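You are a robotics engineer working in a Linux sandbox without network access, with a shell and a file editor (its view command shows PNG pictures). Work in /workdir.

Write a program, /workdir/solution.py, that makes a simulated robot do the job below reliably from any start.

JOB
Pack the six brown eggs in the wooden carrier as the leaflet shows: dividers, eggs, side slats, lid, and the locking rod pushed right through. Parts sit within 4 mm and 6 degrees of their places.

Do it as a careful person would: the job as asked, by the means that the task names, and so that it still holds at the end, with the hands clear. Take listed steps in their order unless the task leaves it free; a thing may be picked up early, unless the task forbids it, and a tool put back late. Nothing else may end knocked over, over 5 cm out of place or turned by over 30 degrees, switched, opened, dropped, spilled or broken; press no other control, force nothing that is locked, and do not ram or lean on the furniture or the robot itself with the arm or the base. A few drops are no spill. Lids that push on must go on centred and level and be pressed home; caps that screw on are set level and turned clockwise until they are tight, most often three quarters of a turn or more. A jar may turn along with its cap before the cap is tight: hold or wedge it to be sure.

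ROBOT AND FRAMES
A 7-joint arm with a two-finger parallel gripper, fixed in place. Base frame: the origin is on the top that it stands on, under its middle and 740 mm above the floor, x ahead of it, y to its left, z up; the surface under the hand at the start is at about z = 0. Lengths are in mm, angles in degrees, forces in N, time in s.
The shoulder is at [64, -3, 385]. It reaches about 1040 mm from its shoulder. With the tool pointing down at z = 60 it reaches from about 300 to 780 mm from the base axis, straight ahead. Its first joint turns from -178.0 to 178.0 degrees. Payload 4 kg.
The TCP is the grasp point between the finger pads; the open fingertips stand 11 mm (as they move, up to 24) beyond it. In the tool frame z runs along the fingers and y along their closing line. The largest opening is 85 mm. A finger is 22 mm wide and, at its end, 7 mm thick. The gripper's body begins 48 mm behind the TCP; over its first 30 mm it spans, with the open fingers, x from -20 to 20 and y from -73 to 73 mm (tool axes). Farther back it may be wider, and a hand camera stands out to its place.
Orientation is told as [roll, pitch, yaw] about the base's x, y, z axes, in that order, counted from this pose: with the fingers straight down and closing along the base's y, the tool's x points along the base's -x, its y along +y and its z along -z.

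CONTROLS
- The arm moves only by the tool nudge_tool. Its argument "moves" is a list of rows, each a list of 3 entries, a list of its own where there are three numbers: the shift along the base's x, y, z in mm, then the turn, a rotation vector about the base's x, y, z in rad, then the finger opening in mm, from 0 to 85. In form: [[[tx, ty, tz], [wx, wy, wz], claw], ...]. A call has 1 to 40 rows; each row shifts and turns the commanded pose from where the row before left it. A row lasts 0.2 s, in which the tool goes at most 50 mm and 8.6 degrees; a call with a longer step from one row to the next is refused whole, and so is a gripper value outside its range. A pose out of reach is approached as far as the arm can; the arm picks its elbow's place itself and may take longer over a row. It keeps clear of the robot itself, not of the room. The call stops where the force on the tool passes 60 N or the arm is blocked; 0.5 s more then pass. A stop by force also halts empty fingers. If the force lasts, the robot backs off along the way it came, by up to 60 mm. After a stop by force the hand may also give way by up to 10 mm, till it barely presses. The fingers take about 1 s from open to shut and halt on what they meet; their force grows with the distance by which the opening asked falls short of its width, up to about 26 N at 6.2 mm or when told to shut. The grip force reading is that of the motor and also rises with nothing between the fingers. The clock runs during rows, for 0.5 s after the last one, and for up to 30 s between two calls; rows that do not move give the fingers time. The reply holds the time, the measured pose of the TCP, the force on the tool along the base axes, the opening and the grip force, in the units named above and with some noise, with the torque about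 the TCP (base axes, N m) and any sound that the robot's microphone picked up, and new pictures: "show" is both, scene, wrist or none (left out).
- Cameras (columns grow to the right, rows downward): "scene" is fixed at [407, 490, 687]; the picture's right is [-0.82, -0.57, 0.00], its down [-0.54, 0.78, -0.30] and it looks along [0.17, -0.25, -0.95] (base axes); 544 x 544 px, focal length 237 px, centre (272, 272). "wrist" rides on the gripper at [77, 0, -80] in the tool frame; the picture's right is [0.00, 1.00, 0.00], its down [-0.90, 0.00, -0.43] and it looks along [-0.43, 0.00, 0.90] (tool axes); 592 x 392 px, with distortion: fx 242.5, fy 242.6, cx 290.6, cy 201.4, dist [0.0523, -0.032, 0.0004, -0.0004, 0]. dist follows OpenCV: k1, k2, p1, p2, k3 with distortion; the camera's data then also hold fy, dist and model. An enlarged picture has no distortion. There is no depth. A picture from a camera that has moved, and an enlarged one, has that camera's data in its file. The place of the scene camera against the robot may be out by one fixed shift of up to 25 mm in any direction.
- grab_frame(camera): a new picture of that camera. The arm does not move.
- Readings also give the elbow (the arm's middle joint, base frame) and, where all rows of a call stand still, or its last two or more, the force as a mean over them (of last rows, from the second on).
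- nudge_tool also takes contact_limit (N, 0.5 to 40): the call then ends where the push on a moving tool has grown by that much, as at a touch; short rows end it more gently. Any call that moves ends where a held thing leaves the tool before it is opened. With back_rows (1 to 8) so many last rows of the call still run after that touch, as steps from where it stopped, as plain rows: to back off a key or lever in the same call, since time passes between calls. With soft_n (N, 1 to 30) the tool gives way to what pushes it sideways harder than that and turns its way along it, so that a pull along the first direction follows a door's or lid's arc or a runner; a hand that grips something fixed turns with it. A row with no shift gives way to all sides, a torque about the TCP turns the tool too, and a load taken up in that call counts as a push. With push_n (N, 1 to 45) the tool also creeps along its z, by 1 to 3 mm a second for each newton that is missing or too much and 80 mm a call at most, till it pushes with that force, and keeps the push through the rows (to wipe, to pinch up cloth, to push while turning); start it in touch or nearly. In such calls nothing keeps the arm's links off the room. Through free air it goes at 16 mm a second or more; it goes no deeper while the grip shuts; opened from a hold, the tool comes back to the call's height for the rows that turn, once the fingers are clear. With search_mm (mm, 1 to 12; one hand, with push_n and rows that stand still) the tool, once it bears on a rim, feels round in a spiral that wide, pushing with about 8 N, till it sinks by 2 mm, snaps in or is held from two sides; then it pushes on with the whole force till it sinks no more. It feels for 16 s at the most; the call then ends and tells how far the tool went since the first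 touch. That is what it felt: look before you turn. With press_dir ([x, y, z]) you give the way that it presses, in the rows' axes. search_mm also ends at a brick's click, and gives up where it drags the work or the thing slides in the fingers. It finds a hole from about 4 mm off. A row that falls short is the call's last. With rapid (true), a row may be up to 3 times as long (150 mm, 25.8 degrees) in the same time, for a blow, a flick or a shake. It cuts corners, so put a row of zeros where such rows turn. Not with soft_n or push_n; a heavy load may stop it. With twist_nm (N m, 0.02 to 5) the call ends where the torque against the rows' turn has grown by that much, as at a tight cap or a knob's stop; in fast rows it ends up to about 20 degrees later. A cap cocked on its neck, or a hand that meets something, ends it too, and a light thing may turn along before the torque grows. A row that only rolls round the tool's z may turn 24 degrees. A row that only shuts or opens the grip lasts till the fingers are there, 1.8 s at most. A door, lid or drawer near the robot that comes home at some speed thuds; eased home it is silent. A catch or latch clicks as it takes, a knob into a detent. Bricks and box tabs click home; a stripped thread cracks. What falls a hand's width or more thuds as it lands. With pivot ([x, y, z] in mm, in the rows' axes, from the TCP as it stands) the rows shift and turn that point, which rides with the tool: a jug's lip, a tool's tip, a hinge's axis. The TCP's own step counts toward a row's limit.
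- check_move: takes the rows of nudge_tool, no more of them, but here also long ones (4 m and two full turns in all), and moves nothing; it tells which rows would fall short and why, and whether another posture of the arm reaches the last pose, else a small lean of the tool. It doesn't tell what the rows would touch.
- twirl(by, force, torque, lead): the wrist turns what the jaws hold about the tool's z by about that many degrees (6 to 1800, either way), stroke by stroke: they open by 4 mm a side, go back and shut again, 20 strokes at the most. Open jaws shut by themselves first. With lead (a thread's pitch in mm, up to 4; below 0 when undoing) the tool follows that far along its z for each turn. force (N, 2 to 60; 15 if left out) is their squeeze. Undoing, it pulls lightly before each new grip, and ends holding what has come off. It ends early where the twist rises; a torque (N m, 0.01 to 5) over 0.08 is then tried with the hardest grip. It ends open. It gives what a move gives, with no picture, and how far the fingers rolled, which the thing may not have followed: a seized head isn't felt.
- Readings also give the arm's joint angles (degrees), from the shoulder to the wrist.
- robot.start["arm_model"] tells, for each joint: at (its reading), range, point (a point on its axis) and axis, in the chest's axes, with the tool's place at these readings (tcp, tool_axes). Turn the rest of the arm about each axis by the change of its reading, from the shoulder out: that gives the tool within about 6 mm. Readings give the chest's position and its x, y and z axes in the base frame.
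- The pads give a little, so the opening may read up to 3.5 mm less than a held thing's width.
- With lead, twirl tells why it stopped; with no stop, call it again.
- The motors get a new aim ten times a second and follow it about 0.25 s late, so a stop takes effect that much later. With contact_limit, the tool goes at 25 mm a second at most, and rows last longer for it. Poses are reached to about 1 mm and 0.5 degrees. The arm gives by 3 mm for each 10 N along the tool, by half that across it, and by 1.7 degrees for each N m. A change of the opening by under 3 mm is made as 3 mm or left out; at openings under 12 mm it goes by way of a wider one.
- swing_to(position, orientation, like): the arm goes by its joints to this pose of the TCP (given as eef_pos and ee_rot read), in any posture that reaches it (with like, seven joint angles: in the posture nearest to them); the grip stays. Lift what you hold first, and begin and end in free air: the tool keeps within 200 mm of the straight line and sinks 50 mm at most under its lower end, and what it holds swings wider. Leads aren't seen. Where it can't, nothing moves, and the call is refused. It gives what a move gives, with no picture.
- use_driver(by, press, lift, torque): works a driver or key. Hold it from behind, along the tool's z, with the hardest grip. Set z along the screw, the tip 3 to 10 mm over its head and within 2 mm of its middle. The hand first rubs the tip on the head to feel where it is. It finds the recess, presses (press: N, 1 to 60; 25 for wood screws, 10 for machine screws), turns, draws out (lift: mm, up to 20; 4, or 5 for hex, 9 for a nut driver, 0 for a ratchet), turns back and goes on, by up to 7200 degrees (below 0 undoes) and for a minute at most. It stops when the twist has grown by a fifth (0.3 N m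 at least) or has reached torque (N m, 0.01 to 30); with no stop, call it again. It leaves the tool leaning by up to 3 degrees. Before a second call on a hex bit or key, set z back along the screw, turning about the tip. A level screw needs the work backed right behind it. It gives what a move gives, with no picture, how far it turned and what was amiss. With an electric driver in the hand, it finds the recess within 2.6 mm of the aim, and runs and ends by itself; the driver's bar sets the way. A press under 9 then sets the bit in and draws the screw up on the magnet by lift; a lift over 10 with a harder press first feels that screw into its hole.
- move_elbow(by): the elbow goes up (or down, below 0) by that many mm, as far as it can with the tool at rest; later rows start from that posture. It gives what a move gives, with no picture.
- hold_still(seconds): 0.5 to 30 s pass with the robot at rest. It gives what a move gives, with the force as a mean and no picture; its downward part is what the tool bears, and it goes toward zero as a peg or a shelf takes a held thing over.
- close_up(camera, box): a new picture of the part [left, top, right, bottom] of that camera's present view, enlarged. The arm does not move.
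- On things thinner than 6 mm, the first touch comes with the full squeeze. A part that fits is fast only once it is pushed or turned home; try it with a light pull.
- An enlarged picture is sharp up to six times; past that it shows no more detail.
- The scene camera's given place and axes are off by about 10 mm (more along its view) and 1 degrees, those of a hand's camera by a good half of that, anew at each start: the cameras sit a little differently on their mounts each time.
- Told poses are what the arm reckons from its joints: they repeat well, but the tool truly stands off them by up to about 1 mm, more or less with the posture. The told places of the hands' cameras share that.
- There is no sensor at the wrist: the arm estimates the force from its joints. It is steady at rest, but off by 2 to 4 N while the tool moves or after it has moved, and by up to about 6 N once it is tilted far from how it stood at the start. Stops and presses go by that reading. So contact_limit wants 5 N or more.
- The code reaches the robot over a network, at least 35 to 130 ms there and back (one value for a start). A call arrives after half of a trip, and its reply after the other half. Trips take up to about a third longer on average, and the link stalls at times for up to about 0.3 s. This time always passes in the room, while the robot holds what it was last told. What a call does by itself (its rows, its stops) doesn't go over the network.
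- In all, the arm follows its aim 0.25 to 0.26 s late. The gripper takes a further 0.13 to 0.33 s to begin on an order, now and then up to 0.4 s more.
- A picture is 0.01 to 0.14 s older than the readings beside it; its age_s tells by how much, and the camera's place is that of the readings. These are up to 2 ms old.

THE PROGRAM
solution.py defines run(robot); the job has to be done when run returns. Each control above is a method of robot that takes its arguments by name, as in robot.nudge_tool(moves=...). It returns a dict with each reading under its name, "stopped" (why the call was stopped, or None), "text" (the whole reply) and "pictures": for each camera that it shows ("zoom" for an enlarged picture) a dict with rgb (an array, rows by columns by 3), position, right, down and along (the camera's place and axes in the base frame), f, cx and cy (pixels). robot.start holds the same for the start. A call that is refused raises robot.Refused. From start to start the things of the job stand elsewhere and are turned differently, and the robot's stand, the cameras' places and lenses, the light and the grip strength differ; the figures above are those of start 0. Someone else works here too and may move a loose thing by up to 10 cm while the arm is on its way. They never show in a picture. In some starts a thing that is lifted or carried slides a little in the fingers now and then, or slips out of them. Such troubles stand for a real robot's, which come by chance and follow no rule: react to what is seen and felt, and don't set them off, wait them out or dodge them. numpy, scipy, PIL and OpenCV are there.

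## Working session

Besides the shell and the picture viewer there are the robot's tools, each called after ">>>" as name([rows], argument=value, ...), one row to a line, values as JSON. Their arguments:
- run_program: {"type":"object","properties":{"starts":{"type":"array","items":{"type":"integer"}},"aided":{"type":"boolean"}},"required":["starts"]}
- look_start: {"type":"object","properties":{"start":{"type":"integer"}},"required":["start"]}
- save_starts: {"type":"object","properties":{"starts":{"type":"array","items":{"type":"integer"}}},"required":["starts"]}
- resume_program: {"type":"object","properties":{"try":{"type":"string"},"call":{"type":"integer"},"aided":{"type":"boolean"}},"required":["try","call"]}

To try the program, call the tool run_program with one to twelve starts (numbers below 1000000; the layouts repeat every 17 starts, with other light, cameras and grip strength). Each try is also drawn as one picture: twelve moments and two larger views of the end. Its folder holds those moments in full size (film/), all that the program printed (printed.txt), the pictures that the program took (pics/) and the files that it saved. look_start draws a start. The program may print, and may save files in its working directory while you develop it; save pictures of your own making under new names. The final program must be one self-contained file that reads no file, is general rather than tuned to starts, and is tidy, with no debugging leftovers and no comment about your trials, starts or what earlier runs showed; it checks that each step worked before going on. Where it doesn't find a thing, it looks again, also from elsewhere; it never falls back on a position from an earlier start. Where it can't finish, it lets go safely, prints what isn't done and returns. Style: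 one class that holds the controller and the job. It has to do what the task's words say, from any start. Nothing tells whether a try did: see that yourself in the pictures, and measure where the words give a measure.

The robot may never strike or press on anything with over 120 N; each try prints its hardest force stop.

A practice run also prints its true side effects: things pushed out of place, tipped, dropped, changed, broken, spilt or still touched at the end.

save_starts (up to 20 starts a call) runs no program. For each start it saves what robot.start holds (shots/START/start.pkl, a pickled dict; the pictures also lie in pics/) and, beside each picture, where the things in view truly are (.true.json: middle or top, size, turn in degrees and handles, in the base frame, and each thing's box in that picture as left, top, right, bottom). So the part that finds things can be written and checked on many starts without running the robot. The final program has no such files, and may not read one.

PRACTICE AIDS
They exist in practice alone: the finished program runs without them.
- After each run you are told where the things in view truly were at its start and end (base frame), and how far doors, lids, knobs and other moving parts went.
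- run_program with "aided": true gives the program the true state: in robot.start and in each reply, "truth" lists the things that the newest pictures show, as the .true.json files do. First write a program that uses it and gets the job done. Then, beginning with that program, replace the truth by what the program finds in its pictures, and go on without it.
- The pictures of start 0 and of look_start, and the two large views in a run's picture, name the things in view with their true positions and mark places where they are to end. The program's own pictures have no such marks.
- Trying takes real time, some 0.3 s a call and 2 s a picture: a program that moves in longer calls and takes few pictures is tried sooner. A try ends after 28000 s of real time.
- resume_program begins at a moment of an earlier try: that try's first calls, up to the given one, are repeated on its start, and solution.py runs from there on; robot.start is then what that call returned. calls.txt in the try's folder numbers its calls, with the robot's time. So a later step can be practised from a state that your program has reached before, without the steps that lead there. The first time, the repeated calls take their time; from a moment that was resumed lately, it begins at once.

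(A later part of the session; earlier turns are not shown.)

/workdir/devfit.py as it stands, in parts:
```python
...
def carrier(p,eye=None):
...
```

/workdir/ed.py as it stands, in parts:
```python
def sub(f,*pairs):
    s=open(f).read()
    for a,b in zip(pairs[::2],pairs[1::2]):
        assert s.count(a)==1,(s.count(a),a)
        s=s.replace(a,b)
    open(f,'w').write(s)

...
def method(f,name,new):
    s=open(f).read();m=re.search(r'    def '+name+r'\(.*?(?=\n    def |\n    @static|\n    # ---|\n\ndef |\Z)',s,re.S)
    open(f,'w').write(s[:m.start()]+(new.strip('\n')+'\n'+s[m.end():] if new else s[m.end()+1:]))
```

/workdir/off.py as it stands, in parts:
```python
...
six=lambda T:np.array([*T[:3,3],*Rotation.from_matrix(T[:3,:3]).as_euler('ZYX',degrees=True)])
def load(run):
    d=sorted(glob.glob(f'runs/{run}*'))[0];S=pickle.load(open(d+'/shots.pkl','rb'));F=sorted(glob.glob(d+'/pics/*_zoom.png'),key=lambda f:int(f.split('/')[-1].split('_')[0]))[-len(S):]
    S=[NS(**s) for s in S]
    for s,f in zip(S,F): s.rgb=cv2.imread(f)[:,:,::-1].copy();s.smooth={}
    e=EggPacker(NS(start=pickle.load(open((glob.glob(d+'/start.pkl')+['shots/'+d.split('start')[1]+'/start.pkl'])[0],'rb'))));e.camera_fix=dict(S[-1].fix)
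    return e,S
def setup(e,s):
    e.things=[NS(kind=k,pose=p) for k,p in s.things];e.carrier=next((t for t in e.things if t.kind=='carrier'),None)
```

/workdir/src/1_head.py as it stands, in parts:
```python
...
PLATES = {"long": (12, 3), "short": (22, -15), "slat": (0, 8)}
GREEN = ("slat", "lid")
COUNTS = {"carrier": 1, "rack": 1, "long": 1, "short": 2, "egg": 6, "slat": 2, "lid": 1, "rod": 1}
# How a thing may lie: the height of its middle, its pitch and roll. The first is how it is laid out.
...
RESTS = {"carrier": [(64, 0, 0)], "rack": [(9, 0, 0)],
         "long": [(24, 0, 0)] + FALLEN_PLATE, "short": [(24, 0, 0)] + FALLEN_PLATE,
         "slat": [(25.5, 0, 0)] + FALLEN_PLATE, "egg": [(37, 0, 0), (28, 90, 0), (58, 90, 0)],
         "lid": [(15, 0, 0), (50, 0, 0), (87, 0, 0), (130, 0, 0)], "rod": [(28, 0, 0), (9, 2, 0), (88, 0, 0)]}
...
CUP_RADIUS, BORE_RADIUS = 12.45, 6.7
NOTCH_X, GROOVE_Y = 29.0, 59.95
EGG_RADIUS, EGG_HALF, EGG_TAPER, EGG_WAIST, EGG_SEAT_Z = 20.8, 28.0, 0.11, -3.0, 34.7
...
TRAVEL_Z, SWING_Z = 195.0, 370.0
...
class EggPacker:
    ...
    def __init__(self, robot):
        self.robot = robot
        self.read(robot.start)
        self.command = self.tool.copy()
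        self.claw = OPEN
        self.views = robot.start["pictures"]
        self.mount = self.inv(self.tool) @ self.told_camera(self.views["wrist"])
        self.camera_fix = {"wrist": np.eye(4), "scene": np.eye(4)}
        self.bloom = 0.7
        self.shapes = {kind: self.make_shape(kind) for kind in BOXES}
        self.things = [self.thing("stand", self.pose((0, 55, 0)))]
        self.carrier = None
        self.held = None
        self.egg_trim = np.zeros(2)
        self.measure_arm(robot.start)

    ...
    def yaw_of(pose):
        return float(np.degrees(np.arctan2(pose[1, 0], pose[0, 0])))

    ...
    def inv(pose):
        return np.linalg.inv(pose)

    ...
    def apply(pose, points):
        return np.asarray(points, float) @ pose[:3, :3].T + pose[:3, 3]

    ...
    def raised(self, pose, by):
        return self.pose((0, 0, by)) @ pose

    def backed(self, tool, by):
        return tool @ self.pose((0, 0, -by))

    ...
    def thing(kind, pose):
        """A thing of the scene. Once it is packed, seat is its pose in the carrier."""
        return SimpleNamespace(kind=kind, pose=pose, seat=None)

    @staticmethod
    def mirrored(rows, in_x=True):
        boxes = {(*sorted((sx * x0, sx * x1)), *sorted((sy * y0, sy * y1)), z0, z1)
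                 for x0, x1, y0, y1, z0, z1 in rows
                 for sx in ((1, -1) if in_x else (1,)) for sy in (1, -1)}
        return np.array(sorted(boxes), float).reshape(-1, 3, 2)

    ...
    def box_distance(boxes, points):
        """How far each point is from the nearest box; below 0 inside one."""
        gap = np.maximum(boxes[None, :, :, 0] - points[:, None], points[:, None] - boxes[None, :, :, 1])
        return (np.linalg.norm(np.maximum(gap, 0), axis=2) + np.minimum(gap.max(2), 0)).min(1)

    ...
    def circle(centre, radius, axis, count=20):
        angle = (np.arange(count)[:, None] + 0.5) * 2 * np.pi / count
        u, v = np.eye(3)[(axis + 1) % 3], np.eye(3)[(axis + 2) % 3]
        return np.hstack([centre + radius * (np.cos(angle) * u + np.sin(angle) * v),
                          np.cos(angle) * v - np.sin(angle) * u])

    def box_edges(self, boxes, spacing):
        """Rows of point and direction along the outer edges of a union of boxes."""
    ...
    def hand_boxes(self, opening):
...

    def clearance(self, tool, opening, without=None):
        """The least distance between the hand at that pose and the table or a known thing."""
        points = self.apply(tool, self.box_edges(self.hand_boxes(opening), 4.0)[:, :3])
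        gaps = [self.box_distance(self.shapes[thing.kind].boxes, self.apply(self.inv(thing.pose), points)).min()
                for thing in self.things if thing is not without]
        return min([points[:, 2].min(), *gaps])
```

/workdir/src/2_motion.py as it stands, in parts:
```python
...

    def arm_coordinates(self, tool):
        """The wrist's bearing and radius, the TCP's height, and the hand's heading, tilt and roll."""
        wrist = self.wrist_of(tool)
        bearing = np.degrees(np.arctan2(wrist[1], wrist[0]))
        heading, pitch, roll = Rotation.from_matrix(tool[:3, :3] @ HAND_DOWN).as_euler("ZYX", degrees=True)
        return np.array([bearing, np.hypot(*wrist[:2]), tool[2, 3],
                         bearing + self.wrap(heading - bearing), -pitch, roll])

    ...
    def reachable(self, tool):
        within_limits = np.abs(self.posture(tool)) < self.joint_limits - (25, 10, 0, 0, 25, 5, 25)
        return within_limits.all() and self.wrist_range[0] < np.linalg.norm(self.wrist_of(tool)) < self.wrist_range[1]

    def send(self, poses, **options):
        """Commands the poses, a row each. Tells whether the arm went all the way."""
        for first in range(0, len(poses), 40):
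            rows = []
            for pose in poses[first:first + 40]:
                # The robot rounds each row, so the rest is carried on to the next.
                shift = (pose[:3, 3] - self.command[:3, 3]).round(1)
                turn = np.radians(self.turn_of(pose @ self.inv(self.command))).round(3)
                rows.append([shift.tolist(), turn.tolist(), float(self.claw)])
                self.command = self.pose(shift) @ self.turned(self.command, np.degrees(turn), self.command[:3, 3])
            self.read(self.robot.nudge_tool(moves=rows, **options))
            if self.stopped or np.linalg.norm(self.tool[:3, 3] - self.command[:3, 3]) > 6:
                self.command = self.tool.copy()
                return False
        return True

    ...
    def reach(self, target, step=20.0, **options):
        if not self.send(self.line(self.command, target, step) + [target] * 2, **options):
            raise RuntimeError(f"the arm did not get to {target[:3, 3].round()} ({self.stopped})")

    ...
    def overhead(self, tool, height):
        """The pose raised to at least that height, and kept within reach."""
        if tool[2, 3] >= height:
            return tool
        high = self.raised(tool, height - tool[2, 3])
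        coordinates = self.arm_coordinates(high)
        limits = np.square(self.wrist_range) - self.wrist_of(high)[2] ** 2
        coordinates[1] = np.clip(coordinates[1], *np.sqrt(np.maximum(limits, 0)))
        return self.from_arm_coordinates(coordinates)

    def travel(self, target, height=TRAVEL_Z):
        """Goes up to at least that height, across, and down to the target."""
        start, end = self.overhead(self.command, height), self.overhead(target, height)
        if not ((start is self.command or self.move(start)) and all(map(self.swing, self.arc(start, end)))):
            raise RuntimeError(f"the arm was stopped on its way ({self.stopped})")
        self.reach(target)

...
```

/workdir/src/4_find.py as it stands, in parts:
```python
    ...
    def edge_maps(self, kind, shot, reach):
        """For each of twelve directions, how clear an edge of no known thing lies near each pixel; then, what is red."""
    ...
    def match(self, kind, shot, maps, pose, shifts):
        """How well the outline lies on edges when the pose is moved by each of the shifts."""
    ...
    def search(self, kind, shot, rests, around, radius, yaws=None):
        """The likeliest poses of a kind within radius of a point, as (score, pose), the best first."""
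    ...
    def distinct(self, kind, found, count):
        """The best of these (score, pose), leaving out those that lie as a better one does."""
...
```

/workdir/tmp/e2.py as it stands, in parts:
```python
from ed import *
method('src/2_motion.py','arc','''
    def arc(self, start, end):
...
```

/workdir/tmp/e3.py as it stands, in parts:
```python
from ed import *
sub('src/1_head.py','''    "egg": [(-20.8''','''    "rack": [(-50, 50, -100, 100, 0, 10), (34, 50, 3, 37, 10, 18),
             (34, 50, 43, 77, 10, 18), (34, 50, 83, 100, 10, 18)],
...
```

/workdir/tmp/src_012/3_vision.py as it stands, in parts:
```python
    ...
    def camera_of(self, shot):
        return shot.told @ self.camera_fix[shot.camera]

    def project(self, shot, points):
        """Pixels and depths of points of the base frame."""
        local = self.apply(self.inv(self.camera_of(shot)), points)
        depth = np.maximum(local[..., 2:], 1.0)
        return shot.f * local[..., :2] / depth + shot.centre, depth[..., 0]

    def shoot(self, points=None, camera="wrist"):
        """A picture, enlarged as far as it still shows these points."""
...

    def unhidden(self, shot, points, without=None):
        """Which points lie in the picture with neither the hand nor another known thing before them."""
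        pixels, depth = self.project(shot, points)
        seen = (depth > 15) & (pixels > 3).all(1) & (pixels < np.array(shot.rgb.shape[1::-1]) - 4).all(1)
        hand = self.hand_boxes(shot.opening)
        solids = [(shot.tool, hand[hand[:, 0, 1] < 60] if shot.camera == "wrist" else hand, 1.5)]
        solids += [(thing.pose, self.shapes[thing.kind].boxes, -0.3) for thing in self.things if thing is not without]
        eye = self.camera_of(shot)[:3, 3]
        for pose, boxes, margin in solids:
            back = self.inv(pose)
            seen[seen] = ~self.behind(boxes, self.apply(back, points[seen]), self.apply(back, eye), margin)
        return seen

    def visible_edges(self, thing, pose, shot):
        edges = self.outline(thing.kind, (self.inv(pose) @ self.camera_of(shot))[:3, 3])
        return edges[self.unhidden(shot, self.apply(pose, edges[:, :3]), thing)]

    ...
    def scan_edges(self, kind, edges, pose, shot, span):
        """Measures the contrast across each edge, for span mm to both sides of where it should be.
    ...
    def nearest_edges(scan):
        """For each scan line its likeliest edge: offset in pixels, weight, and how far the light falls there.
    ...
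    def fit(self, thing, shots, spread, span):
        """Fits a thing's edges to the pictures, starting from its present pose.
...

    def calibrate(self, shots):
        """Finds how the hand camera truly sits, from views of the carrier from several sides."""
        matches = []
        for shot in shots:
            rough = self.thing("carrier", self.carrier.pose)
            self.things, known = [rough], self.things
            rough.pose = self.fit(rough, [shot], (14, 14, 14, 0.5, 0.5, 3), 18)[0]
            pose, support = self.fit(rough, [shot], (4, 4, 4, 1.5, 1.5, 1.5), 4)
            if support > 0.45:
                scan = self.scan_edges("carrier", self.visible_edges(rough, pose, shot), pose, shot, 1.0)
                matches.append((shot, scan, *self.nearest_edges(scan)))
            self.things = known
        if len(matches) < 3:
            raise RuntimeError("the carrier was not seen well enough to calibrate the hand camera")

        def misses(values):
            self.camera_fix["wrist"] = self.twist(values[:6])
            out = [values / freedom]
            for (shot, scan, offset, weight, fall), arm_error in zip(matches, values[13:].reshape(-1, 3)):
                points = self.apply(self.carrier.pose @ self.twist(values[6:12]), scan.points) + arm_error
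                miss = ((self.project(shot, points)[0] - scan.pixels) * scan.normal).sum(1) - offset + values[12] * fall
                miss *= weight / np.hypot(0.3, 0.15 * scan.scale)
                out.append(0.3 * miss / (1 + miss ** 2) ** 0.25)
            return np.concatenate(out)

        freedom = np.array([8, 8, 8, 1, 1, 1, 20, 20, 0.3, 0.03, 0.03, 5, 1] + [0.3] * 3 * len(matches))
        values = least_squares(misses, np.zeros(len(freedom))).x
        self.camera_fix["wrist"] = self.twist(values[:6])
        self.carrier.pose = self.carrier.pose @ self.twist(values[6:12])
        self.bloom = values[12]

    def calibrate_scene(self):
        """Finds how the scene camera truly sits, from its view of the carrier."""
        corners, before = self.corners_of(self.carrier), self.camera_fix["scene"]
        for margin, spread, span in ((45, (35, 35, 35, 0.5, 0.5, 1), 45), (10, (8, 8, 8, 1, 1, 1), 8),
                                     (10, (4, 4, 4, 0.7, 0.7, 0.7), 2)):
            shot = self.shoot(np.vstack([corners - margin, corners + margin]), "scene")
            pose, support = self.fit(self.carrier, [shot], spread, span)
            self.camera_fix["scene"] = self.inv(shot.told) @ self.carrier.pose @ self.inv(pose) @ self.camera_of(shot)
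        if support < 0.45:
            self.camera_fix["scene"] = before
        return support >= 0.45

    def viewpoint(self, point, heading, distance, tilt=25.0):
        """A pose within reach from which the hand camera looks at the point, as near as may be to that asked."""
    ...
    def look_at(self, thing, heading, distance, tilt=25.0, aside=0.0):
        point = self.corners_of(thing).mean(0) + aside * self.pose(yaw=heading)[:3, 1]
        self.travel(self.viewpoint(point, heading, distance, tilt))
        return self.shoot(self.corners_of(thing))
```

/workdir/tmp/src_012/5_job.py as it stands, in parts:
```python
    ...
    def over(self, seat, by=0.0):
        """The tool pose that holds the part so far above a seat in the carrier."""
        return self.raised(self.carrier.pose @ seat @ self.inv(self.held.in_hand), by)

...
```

```bash
cd /workdir && cat >> src/4_find.py <<'E'
    def view_of(self, point, radius, distance, tilt, turn=0.0, aside=0.0):
        """A picture of all that lies within radius of a point."""
        frame = self.pose(point, self.bearing_of(point) + turn)
        tool = self.viewpoint(self.apply(frame, (0, aside, 0)), self.yaw_of(frame), distance, tilt)
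        self.travel(tool, max(TRAVEL_Z, tool[2, 3] - 80))
        return self.shoot(self.circle(point, radius, 2)[:, :3])

    def survey(self, turn):
        """Pictures of the whole table from high above, each with the point at its middle."""
        tiles = []
        for radius, bearings in ((690, (35, 10, -15, -40)), (460, (-55, -20, 15)), (240, (5, -50))):
            for bearing in bearings:
                point = self.apply(self.pose((*self.shoulder[:2], 20), bearing + turn / 2), (radius + 2 * turn, 0, 0))
                tiles.append((self.view_of(point, 175, 480, 10, turn), point))
        return tiles

    def polish(self, kind, pose, shots, maps):
        """Tries other heights and leans for a fallen thing, against all the pictures."""
        middle = self.shapes[kind].middle
        ray = self.apply(pose, middle) - self.camera_of(shots[0])[:3, 3]
        shifts = np.mgrid[-6:7:3, -6:7:3, -24:25:4].reshape(3, -1).T @ np.array([(1, 0, 0), (0, 1, 0), ray / ray[2]])
        best = []
        for angles in product((0, -3, 3), (0, -6, 6, -12, 12), (0, -15, 15, -30, 30)):
            trial = pose @ self.pose(middle, *angles) @ self.pose(-middle)
            scores = sum(self.match(kind, shot, each, trial, shifts) for shot, each in zip(shots, maps))
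            best.append((scores.max(), self.pose(shifts[scores.argmax()]) @ trial))
        return max(best, key=lambda each: each[0])[1]

    def inspect(self, kind, point, rests):
        """Looks at a place from three sides, and notes the things of that kind that the pictures bear out."""
        shots = [self.view_of(point, 135, 340, tilt, 0, aside) for tilt, aside in ((30, 0), (10, -100), (10, 100))]
        poses = [pose for _, pose in self.search(kind, shots[0], rests, point, 150)]
        spread = (5, 5, 2 if self.carrier else 12, 0.05, 0.05, 3)
        if len(rests) > 1:
            maps = [self.edge_maps(kind, shot, 3) for shot in shots]
            poses = [self.polish(kind, pose, shots, maps) for pose in poses]
            poses += [pose @ self.pose(2 * self.shapes[kind].middle, 0, 180) for pose in poses if kind in ("egg", "long", "short")]
            spread = (4, 4, 4, 25, 25, 0.01) if kind == "egg" else (4, 4, 4, 10, 4, 3)
        self.note([(kind, pose) for pose in poses], shots, spread)
        for rack in self.loose("rack") if kind == "rack" else ():
            slots = [(plate, rack.pose @ self.pose((0, y, 10))) for plate in PLATES for y in range(-80, 81, 40)]
            self.note(slots, shots, (10, 1, 0.3, 10, 0.05, 1))

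    def note(self, guesses, shots, spread):
        """Fits each guess (kind, pose) to the pictures, and adds the best ones to the known things."""
        found = []
        for kind, pose in guesses:
            thing = self.thing(kind, pose)
            for span in (1.3 * max(spread[:3]), 3):
                thing.pose, support = self.fit(thing, shots, spread, span)
            in_view = np.mean([self.in_picture(shot, self.corners_of(thing)) for shot in shots])
            # A short divider also fits the middle of a longer plate, so length decides a close match.
            if support > 0.55 and in_view > 0.7 and self.middle_of(thing)[2] > -1:
                found.append((support + self.shapes[kind].high[0] / 300, thing))
        for _, thing in sorted(found, key=lambda each: -each[0]):
            core = np.linspace(self.apply(thing.pose, (-1, 0, 0)), self.apply(thing.pose, (1, 0, 0)), 9) - thing.pose[:3, 3]
            core = self.middle_of(thing) + 0.8 * self.shapes[thing.kind].high[0] * core
            if self.missing(thing.kind) and self.gap(core) > 0.5:
                self.things.append(thing)

    def loose(self, kind):
        return [thing for thing in self.things if thing.kind == kind and thing.seat is None]

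    def missing(self, kind):
        return sum(thing.kind == kind for thing in self.things) < COUNTS[kind]

    def forget(self, things):
        self.things = [thing for thing in self.things if all(thing is not other for other in things)]

    def follow_leads(self, kind, tiles, rests):
        """Inspects the places that look most like that kind in these pictures, until none of it is missing."""
        if self.missing(kind):
            found = [each for shot, point in tiles for each in self.search(kind, shot, rests, point, 300)]
            visited = [self.middle_of(thing) for thing in self.loose(kind)]
            for _, pose in self.distinct(kind, found, COUNTS[kind] + 2):
                point = self.apply(pose, self.shapes[kind].middle)
                if self.missing(kind) and all(np.linalg.norm(point - other) > 30 for other in visited):
                    self.inspect(kind, point, rests)
                    visited += [point] + [self.middle_of(thing) for thing in self.loose(kind)]

    def find(self, kind, last_seen=()):
        """The nearest unpacked thing of a kind. What is missing is sought where it was last seen, then all over."""
        rests = RESTS[kind] if last_seen else RESTS[kind][:1]
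        for point in last_seen:
            if self.missing(kind):
                self.inspect(kind, point, rests)
        for turn in (0, 30, -30):
            if not self.missing(kind) or turn and self.loose(kind) and not last_seen:
                break
            if turn or last_seen or not self.tiles:
                self.tiles = self.survey(turn)
            if kind in PLATES:
                self.follow_leads("rack", self.tiles, RESTS["rack"])
            self.follow_leads(kind, self.tiles, RESTS[kind] if turn else rests)
        if not self.loose(kind):
            raise RuntimeError(f"no {NAMES[kind]} was found")
        return min(self.loose(kind), key=lambda thing: np.linalg.norm(thing.pose[:2, 3] - self.shoulder[:2]))

E
cat > tmp/e4.py <<'E'
from ed import *
import re
H,M,V,J='src/1_head.py','src/2_motion.py','src/3_vision.py','src/5_job.py'
sub(H,'''COUNTS = {''','''NAMES = {"carrier": "carrier", "long": "long divider", "short": "short divider", "egg": "egg",
         "slat": "side slat", "lid": "lid", "rod": "locking rod"}
COUNTS = {''','''        self.egg_trim = np.zeros(2)
''','''        self.tiles = []
        self.cups = []
        self.egg_trim = np.zeros(2)
''','''NOTCH_X, GROOVE_Y = 29.0, 59.95''','''NOTCH_X, GROOVE_Y, BOARD_Z = 29.0, 59.95, 14.0''',
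'''        return SimpleNamespace(kind=kind, pose=pose, seat=None)
''','''        return SimpleNamespace(kind=kind, pose=pose, seat=None)

    def corners_of(self, thing):
        return self.apply(thing.pose, self.shapes[thing.kind].corners)

    def middle_of(self, thing):
        return self.apply(thing.pose, self.shapes[thing.kind].middle)
''')
method(H,'clearance','''
    def gap(self, points, without=None):
        """The least distance, up to 20 mm, between these points and the known things."""
        least = 20.0
        for thing in self.things:
            shape, local = self.shapes[thing.kind], self.apply(self.inv(thing.pose), points)
            near = (np.abs(local - shape.middle) < shape.high - shape.middle + max(least, 0)).all(1)
            if thing is not without and near.any():
                least = min(least, self.box_distance(shape.boxes, local[near]).min())
        return least

    def clearance(self, tool, opening, without=None, floor=0.0):
        """The least distance between the hand at that pose and the table or a known thing."""
        opening = round(opening)
        if opening not in self.hand_points:
            self.hand_points[opening] = self.box_edges(self.hand_boxes(opening), 4.0)[:, :3]
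        points = self.apply(tool, self.hand_points[opening])
        return min(points[:, 2].min() - floor, self.gap(points, without))
''')
sub(H,'''        self.things = [self.thing("stand"''','''        self.hand_points = {}
        self.things = [self.thing("stand"''')
open(H,'a').write('\n')
sub(M,'''        if tool[2, 3] >= height:
            return tool
''','''        height += 80 * max(0.0, 2 * abs(tool[2, 1]) - 1)
        if tool[2, 3] >= height - 1:
            return tool
''','''"""The pose raised to at least that height, and kept within reach."""''','''"""The pose raised to at least that height, or more if the hand lies on its side, and kept within reach."""''',
'''    def arm_coordinates(self, tool):''','''    def bearing_of(self, point):
        return float(np.degrees(np.arctan2(point[1] - self.shoulder[1], point[0] - self.shoulder[0])))

    def arm_coordinates(self, tool):''','''    def send(self''','''    def free(self, tool, opening, part, room=0.5, floor=0.0):
        """Whether the hand has reach and room at that pose, and on its way in."""
        return (self.reachable(tool) and self.reachable(self.raised(tool, 35))
                and all(self.clearance(self.backed(tool, by), opening, part, floor) > room for by in (0, 30)))

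    def send(self''')
method(V,'corners_of','')
sub(V,'''    def unhidden(self''','''    def in_picture(self, shot, points):
        pixels, depth = self.project(shot, points)
        return (depth > 15) & (pixels > 3).all(1) & (pixels < np.array(shot.rgb.shape[1::-1]) - 4).all(1)

    def unhidden(self''','''        pixels, depth = self.project(shot, points)
        seen = (depth > 15) & (pixels > 3).all(1) & (pixels < np.array(shot.rgb.shape[1::-1]) - 4).all(1)
''','''        seen = self.in_picture(shot, points)
''','''            rough.pose = self.fit(rough, [shot], (14, 14, 14, 0.5, 0.5, 3), 18)[0]
            pose, support = self.fit(rough, [shot], (4, 4, 4, 1.5, 1.5, 1.5), 4)
            if support > 0.45:
                scan = self.scan_edges("carrier", self.visible_edges(rough, pose, shot), pose, shot, 1.0)
                matches.append((shot, scan, *self.nearest_edges(scan)))
            self.things = known
        if len(matches) < 3:
            raise RuntimeError("the carrier was not seen well enough to calibrate the hand camera")
''','''            if support > 0.5:
                scan = self.scan_edges("carrier", self.visible_edges(self.carrier, pose, shot), pose, shot, 1.0)
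                matches.append((shot, scan, *self.nearest_edges(scan)))
        if len(matches) < len(shots) - 1:
            return False
''','''            rough = self.thing("carrier", self.carrier.pose)
            self.things, known = [rough], self.things
''','''            pose, support = self.apparent_carrier(shot)
''','''        self.bloom = values[12]
''','''        self.bloom = values[12]
        return all(self.fit(self.carrier, [shot], (0.5, 0.5, 0.5, 0.1, 0.1, 0.2), 1.6)[1] > 0.5 for shot, *_ in matches)
''','''        """Finds how the hand camera truly sits, from views of the carrier from several sides."""''','''        """Finds how the hand camera truly sits, from several views of the carrier. Tells whether they all agree."""''',
'''    def calibrate(self''','''    def apparent_carrier(self, shot):
        """Where the carrier seems to stand in the picture of a camera that is not calibrated yet, and the support."""
        self.forget([self.carrier])
        yaws = self.yaw_of(self.carrier.pose) + np.arange(-3, 4, 1.5)
        rests = [(height, 0, 0) for height in range(40, 89, 8)]
        found = self.search("carrier", shot, rests, self.middle_of(self.carrier), 50, yaws)
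        seeming = self.thing("carrier", found[0][1] if found else self.carrier.pose)
        for span in (6, 4, 2):
            seeming.pose, support = self.fit(seeming, [shot], (15, 15, 15, 1, 1, 1.5), span)
        self.things.append(self.carrier)
        return seeming.pose, support

    def calibrate(self''','self.corners_of(thing).mean(0)','self.middle_of(thing)')
method(V,'calibrate_scene','''
    def calibrate_scene(self):
        """Finds how the scene camera truly sits, from its view of the carrier. Tells whether it saw it."""
        for margin in (45, 15):
            shot = self.scene_shot(self.carrier, margin)
            pose, support = self.apparent_carrier(shot)
            self.camera_fix["scene"] = self.inv(shot.told) @ self.carrier.pose @ self.inv(pose) @ self.camera_of(shot)
        return support > 0.55

    def scene_shot(self, thing, margin=10):
        corners = self.corners_of(thing)
        return self.shoot(np.vstack([corners - margin, corners + margin]), "scene")
''')
E
python3 tmp/e4.py; cat > tmp/t4.py <<'E'
from off import *
for run in sys.argv[1:]:
    e,S=load(run);setup(e,S[14]);e.camera_fix['scene']=np.eye(4);t0=time.time()
    P,s=e.apparent_carrier(S[14]);print(run,'scene',round(s,2),six(e.inv(e.carrier.pose)@P),round(time.time()-t0,1))
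    e.camera_fix['wrist']=np.eye(4);print('   ',[round(e.apparent_carrier(s)[1],2) for s in S[8:14]],e.calibrate(S[8:14]),six(e.camera_fix['wrist']),[round(e.fit(e.carrier, [shot], (0.5, 0.5, 0.5, 0.1, 0.1, 0.2), 1.6)[1],2) for shot in S[8:14]])
E
export OMP_NUM_THREADS=1 OPENBLAS_NUM_THREADS=1; (python3 tmp/t4.py 012_start0 012_start10 012_start9 010_start2 > tmp/o1 2>&1 & python3 tmp/t4.py 012_start12 012_start14 010_start7 010_start4 > tmp/o2 2>&1; wait); cat tmp/o1 tmp/o2
```

```text
012_start0 scene 0.83 [-12.36   2.     4.54   0.45   0.41   0.64] 0.5
    [0.76, 0.78, 0.81, 0.82, 0.76, 0.9] True [-3.93  1.47  5.84  0.19  0.42 -0.38] [0.75, 0.78, 0.83, 0.83, 0.76, 0.9]
012_start10 scene 0.9 [-15.84  -1.84  -6.68  -0.23   0.59   0.74] 0.4
    [0.77, 0.76, 0.83, 0.82, 0.8, 0.86] True [ 0.84  0.97  8.22  0.5  -0.06  0.61] [0.75, 0.76, 0.84, 0.83, 0.77, 0.87]
012_start9 scene 0.9 [ 1.13  1.32  0.9   0.   -0.42 -0.15] 0.5
    [0.77, 0.78, 0.82, 0.83, 0.75, 0.87] True [-4.17 -1.7  -9.02  0.17  0.01 -0.29] [0.76, 0.78, 0.83, 0.83, 0.75, 0.89]
010_start2 scene 0.89 [ 3.46  1.08 13.15  0.68 -0.33  0.57] 0.5
    [0.7, 0.78, 0.83, 0.83, 0.73, 0.88] True [ 3.98 -1.99 -6.06  0.39  0.47  0.15] [0.72, 0.79, 0.83, 0.83, 0.72, 0.88]
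012_start12 scene 0.92 [  6.62 -27.67  -3.14   1.25  -0.48   0.04] 0.6
    [0.74, 0.76, 0.85, 0.82, 0.71, 0.85] True [-3.54 -0.52 -3.25  0.45 -0.36  0.34] [0.75, 0.76, 0.85, 0.82, 0.72, 0.85]
012_start14 scene 0.92 [10.39 23.84  3.81 -0.75 -0.23 -0.32] 0.4
    [0.78, 0.79, 0.81, 0.78, 0.79, 0.87] True [-0.82 -1.42  7.29 -0.5  -0.13 -0.54] [0.76, 0.78, 0.84, 0.81, 0.77, 0.87]
010_start7 scene 0.88 [ 5.41  2.59  5.5  -0.12  0.27 -0.22] 0.5
    [0.75, 0.8, 0.8, 0.79, 0.78, 0.88] True [-4.86  1.66  2.55 -0.49 -0.33 -0.41] [0.74, 0.79, 0.83, 0.82, 0.73, 0.88]
010_start4 scene 0.89 [ 8.74 -9.76  2.14 -0.79 -0.68 -0.1 ] 0.5
    [0.79, 0.76, 0.82, 0.83, 0.75, 0.86] True [ 1.38 -2.    3.74  0.17  0.26 -0.21] [0.76, 0.75, 0.83, 0.84, 0.75, 0.86]
```

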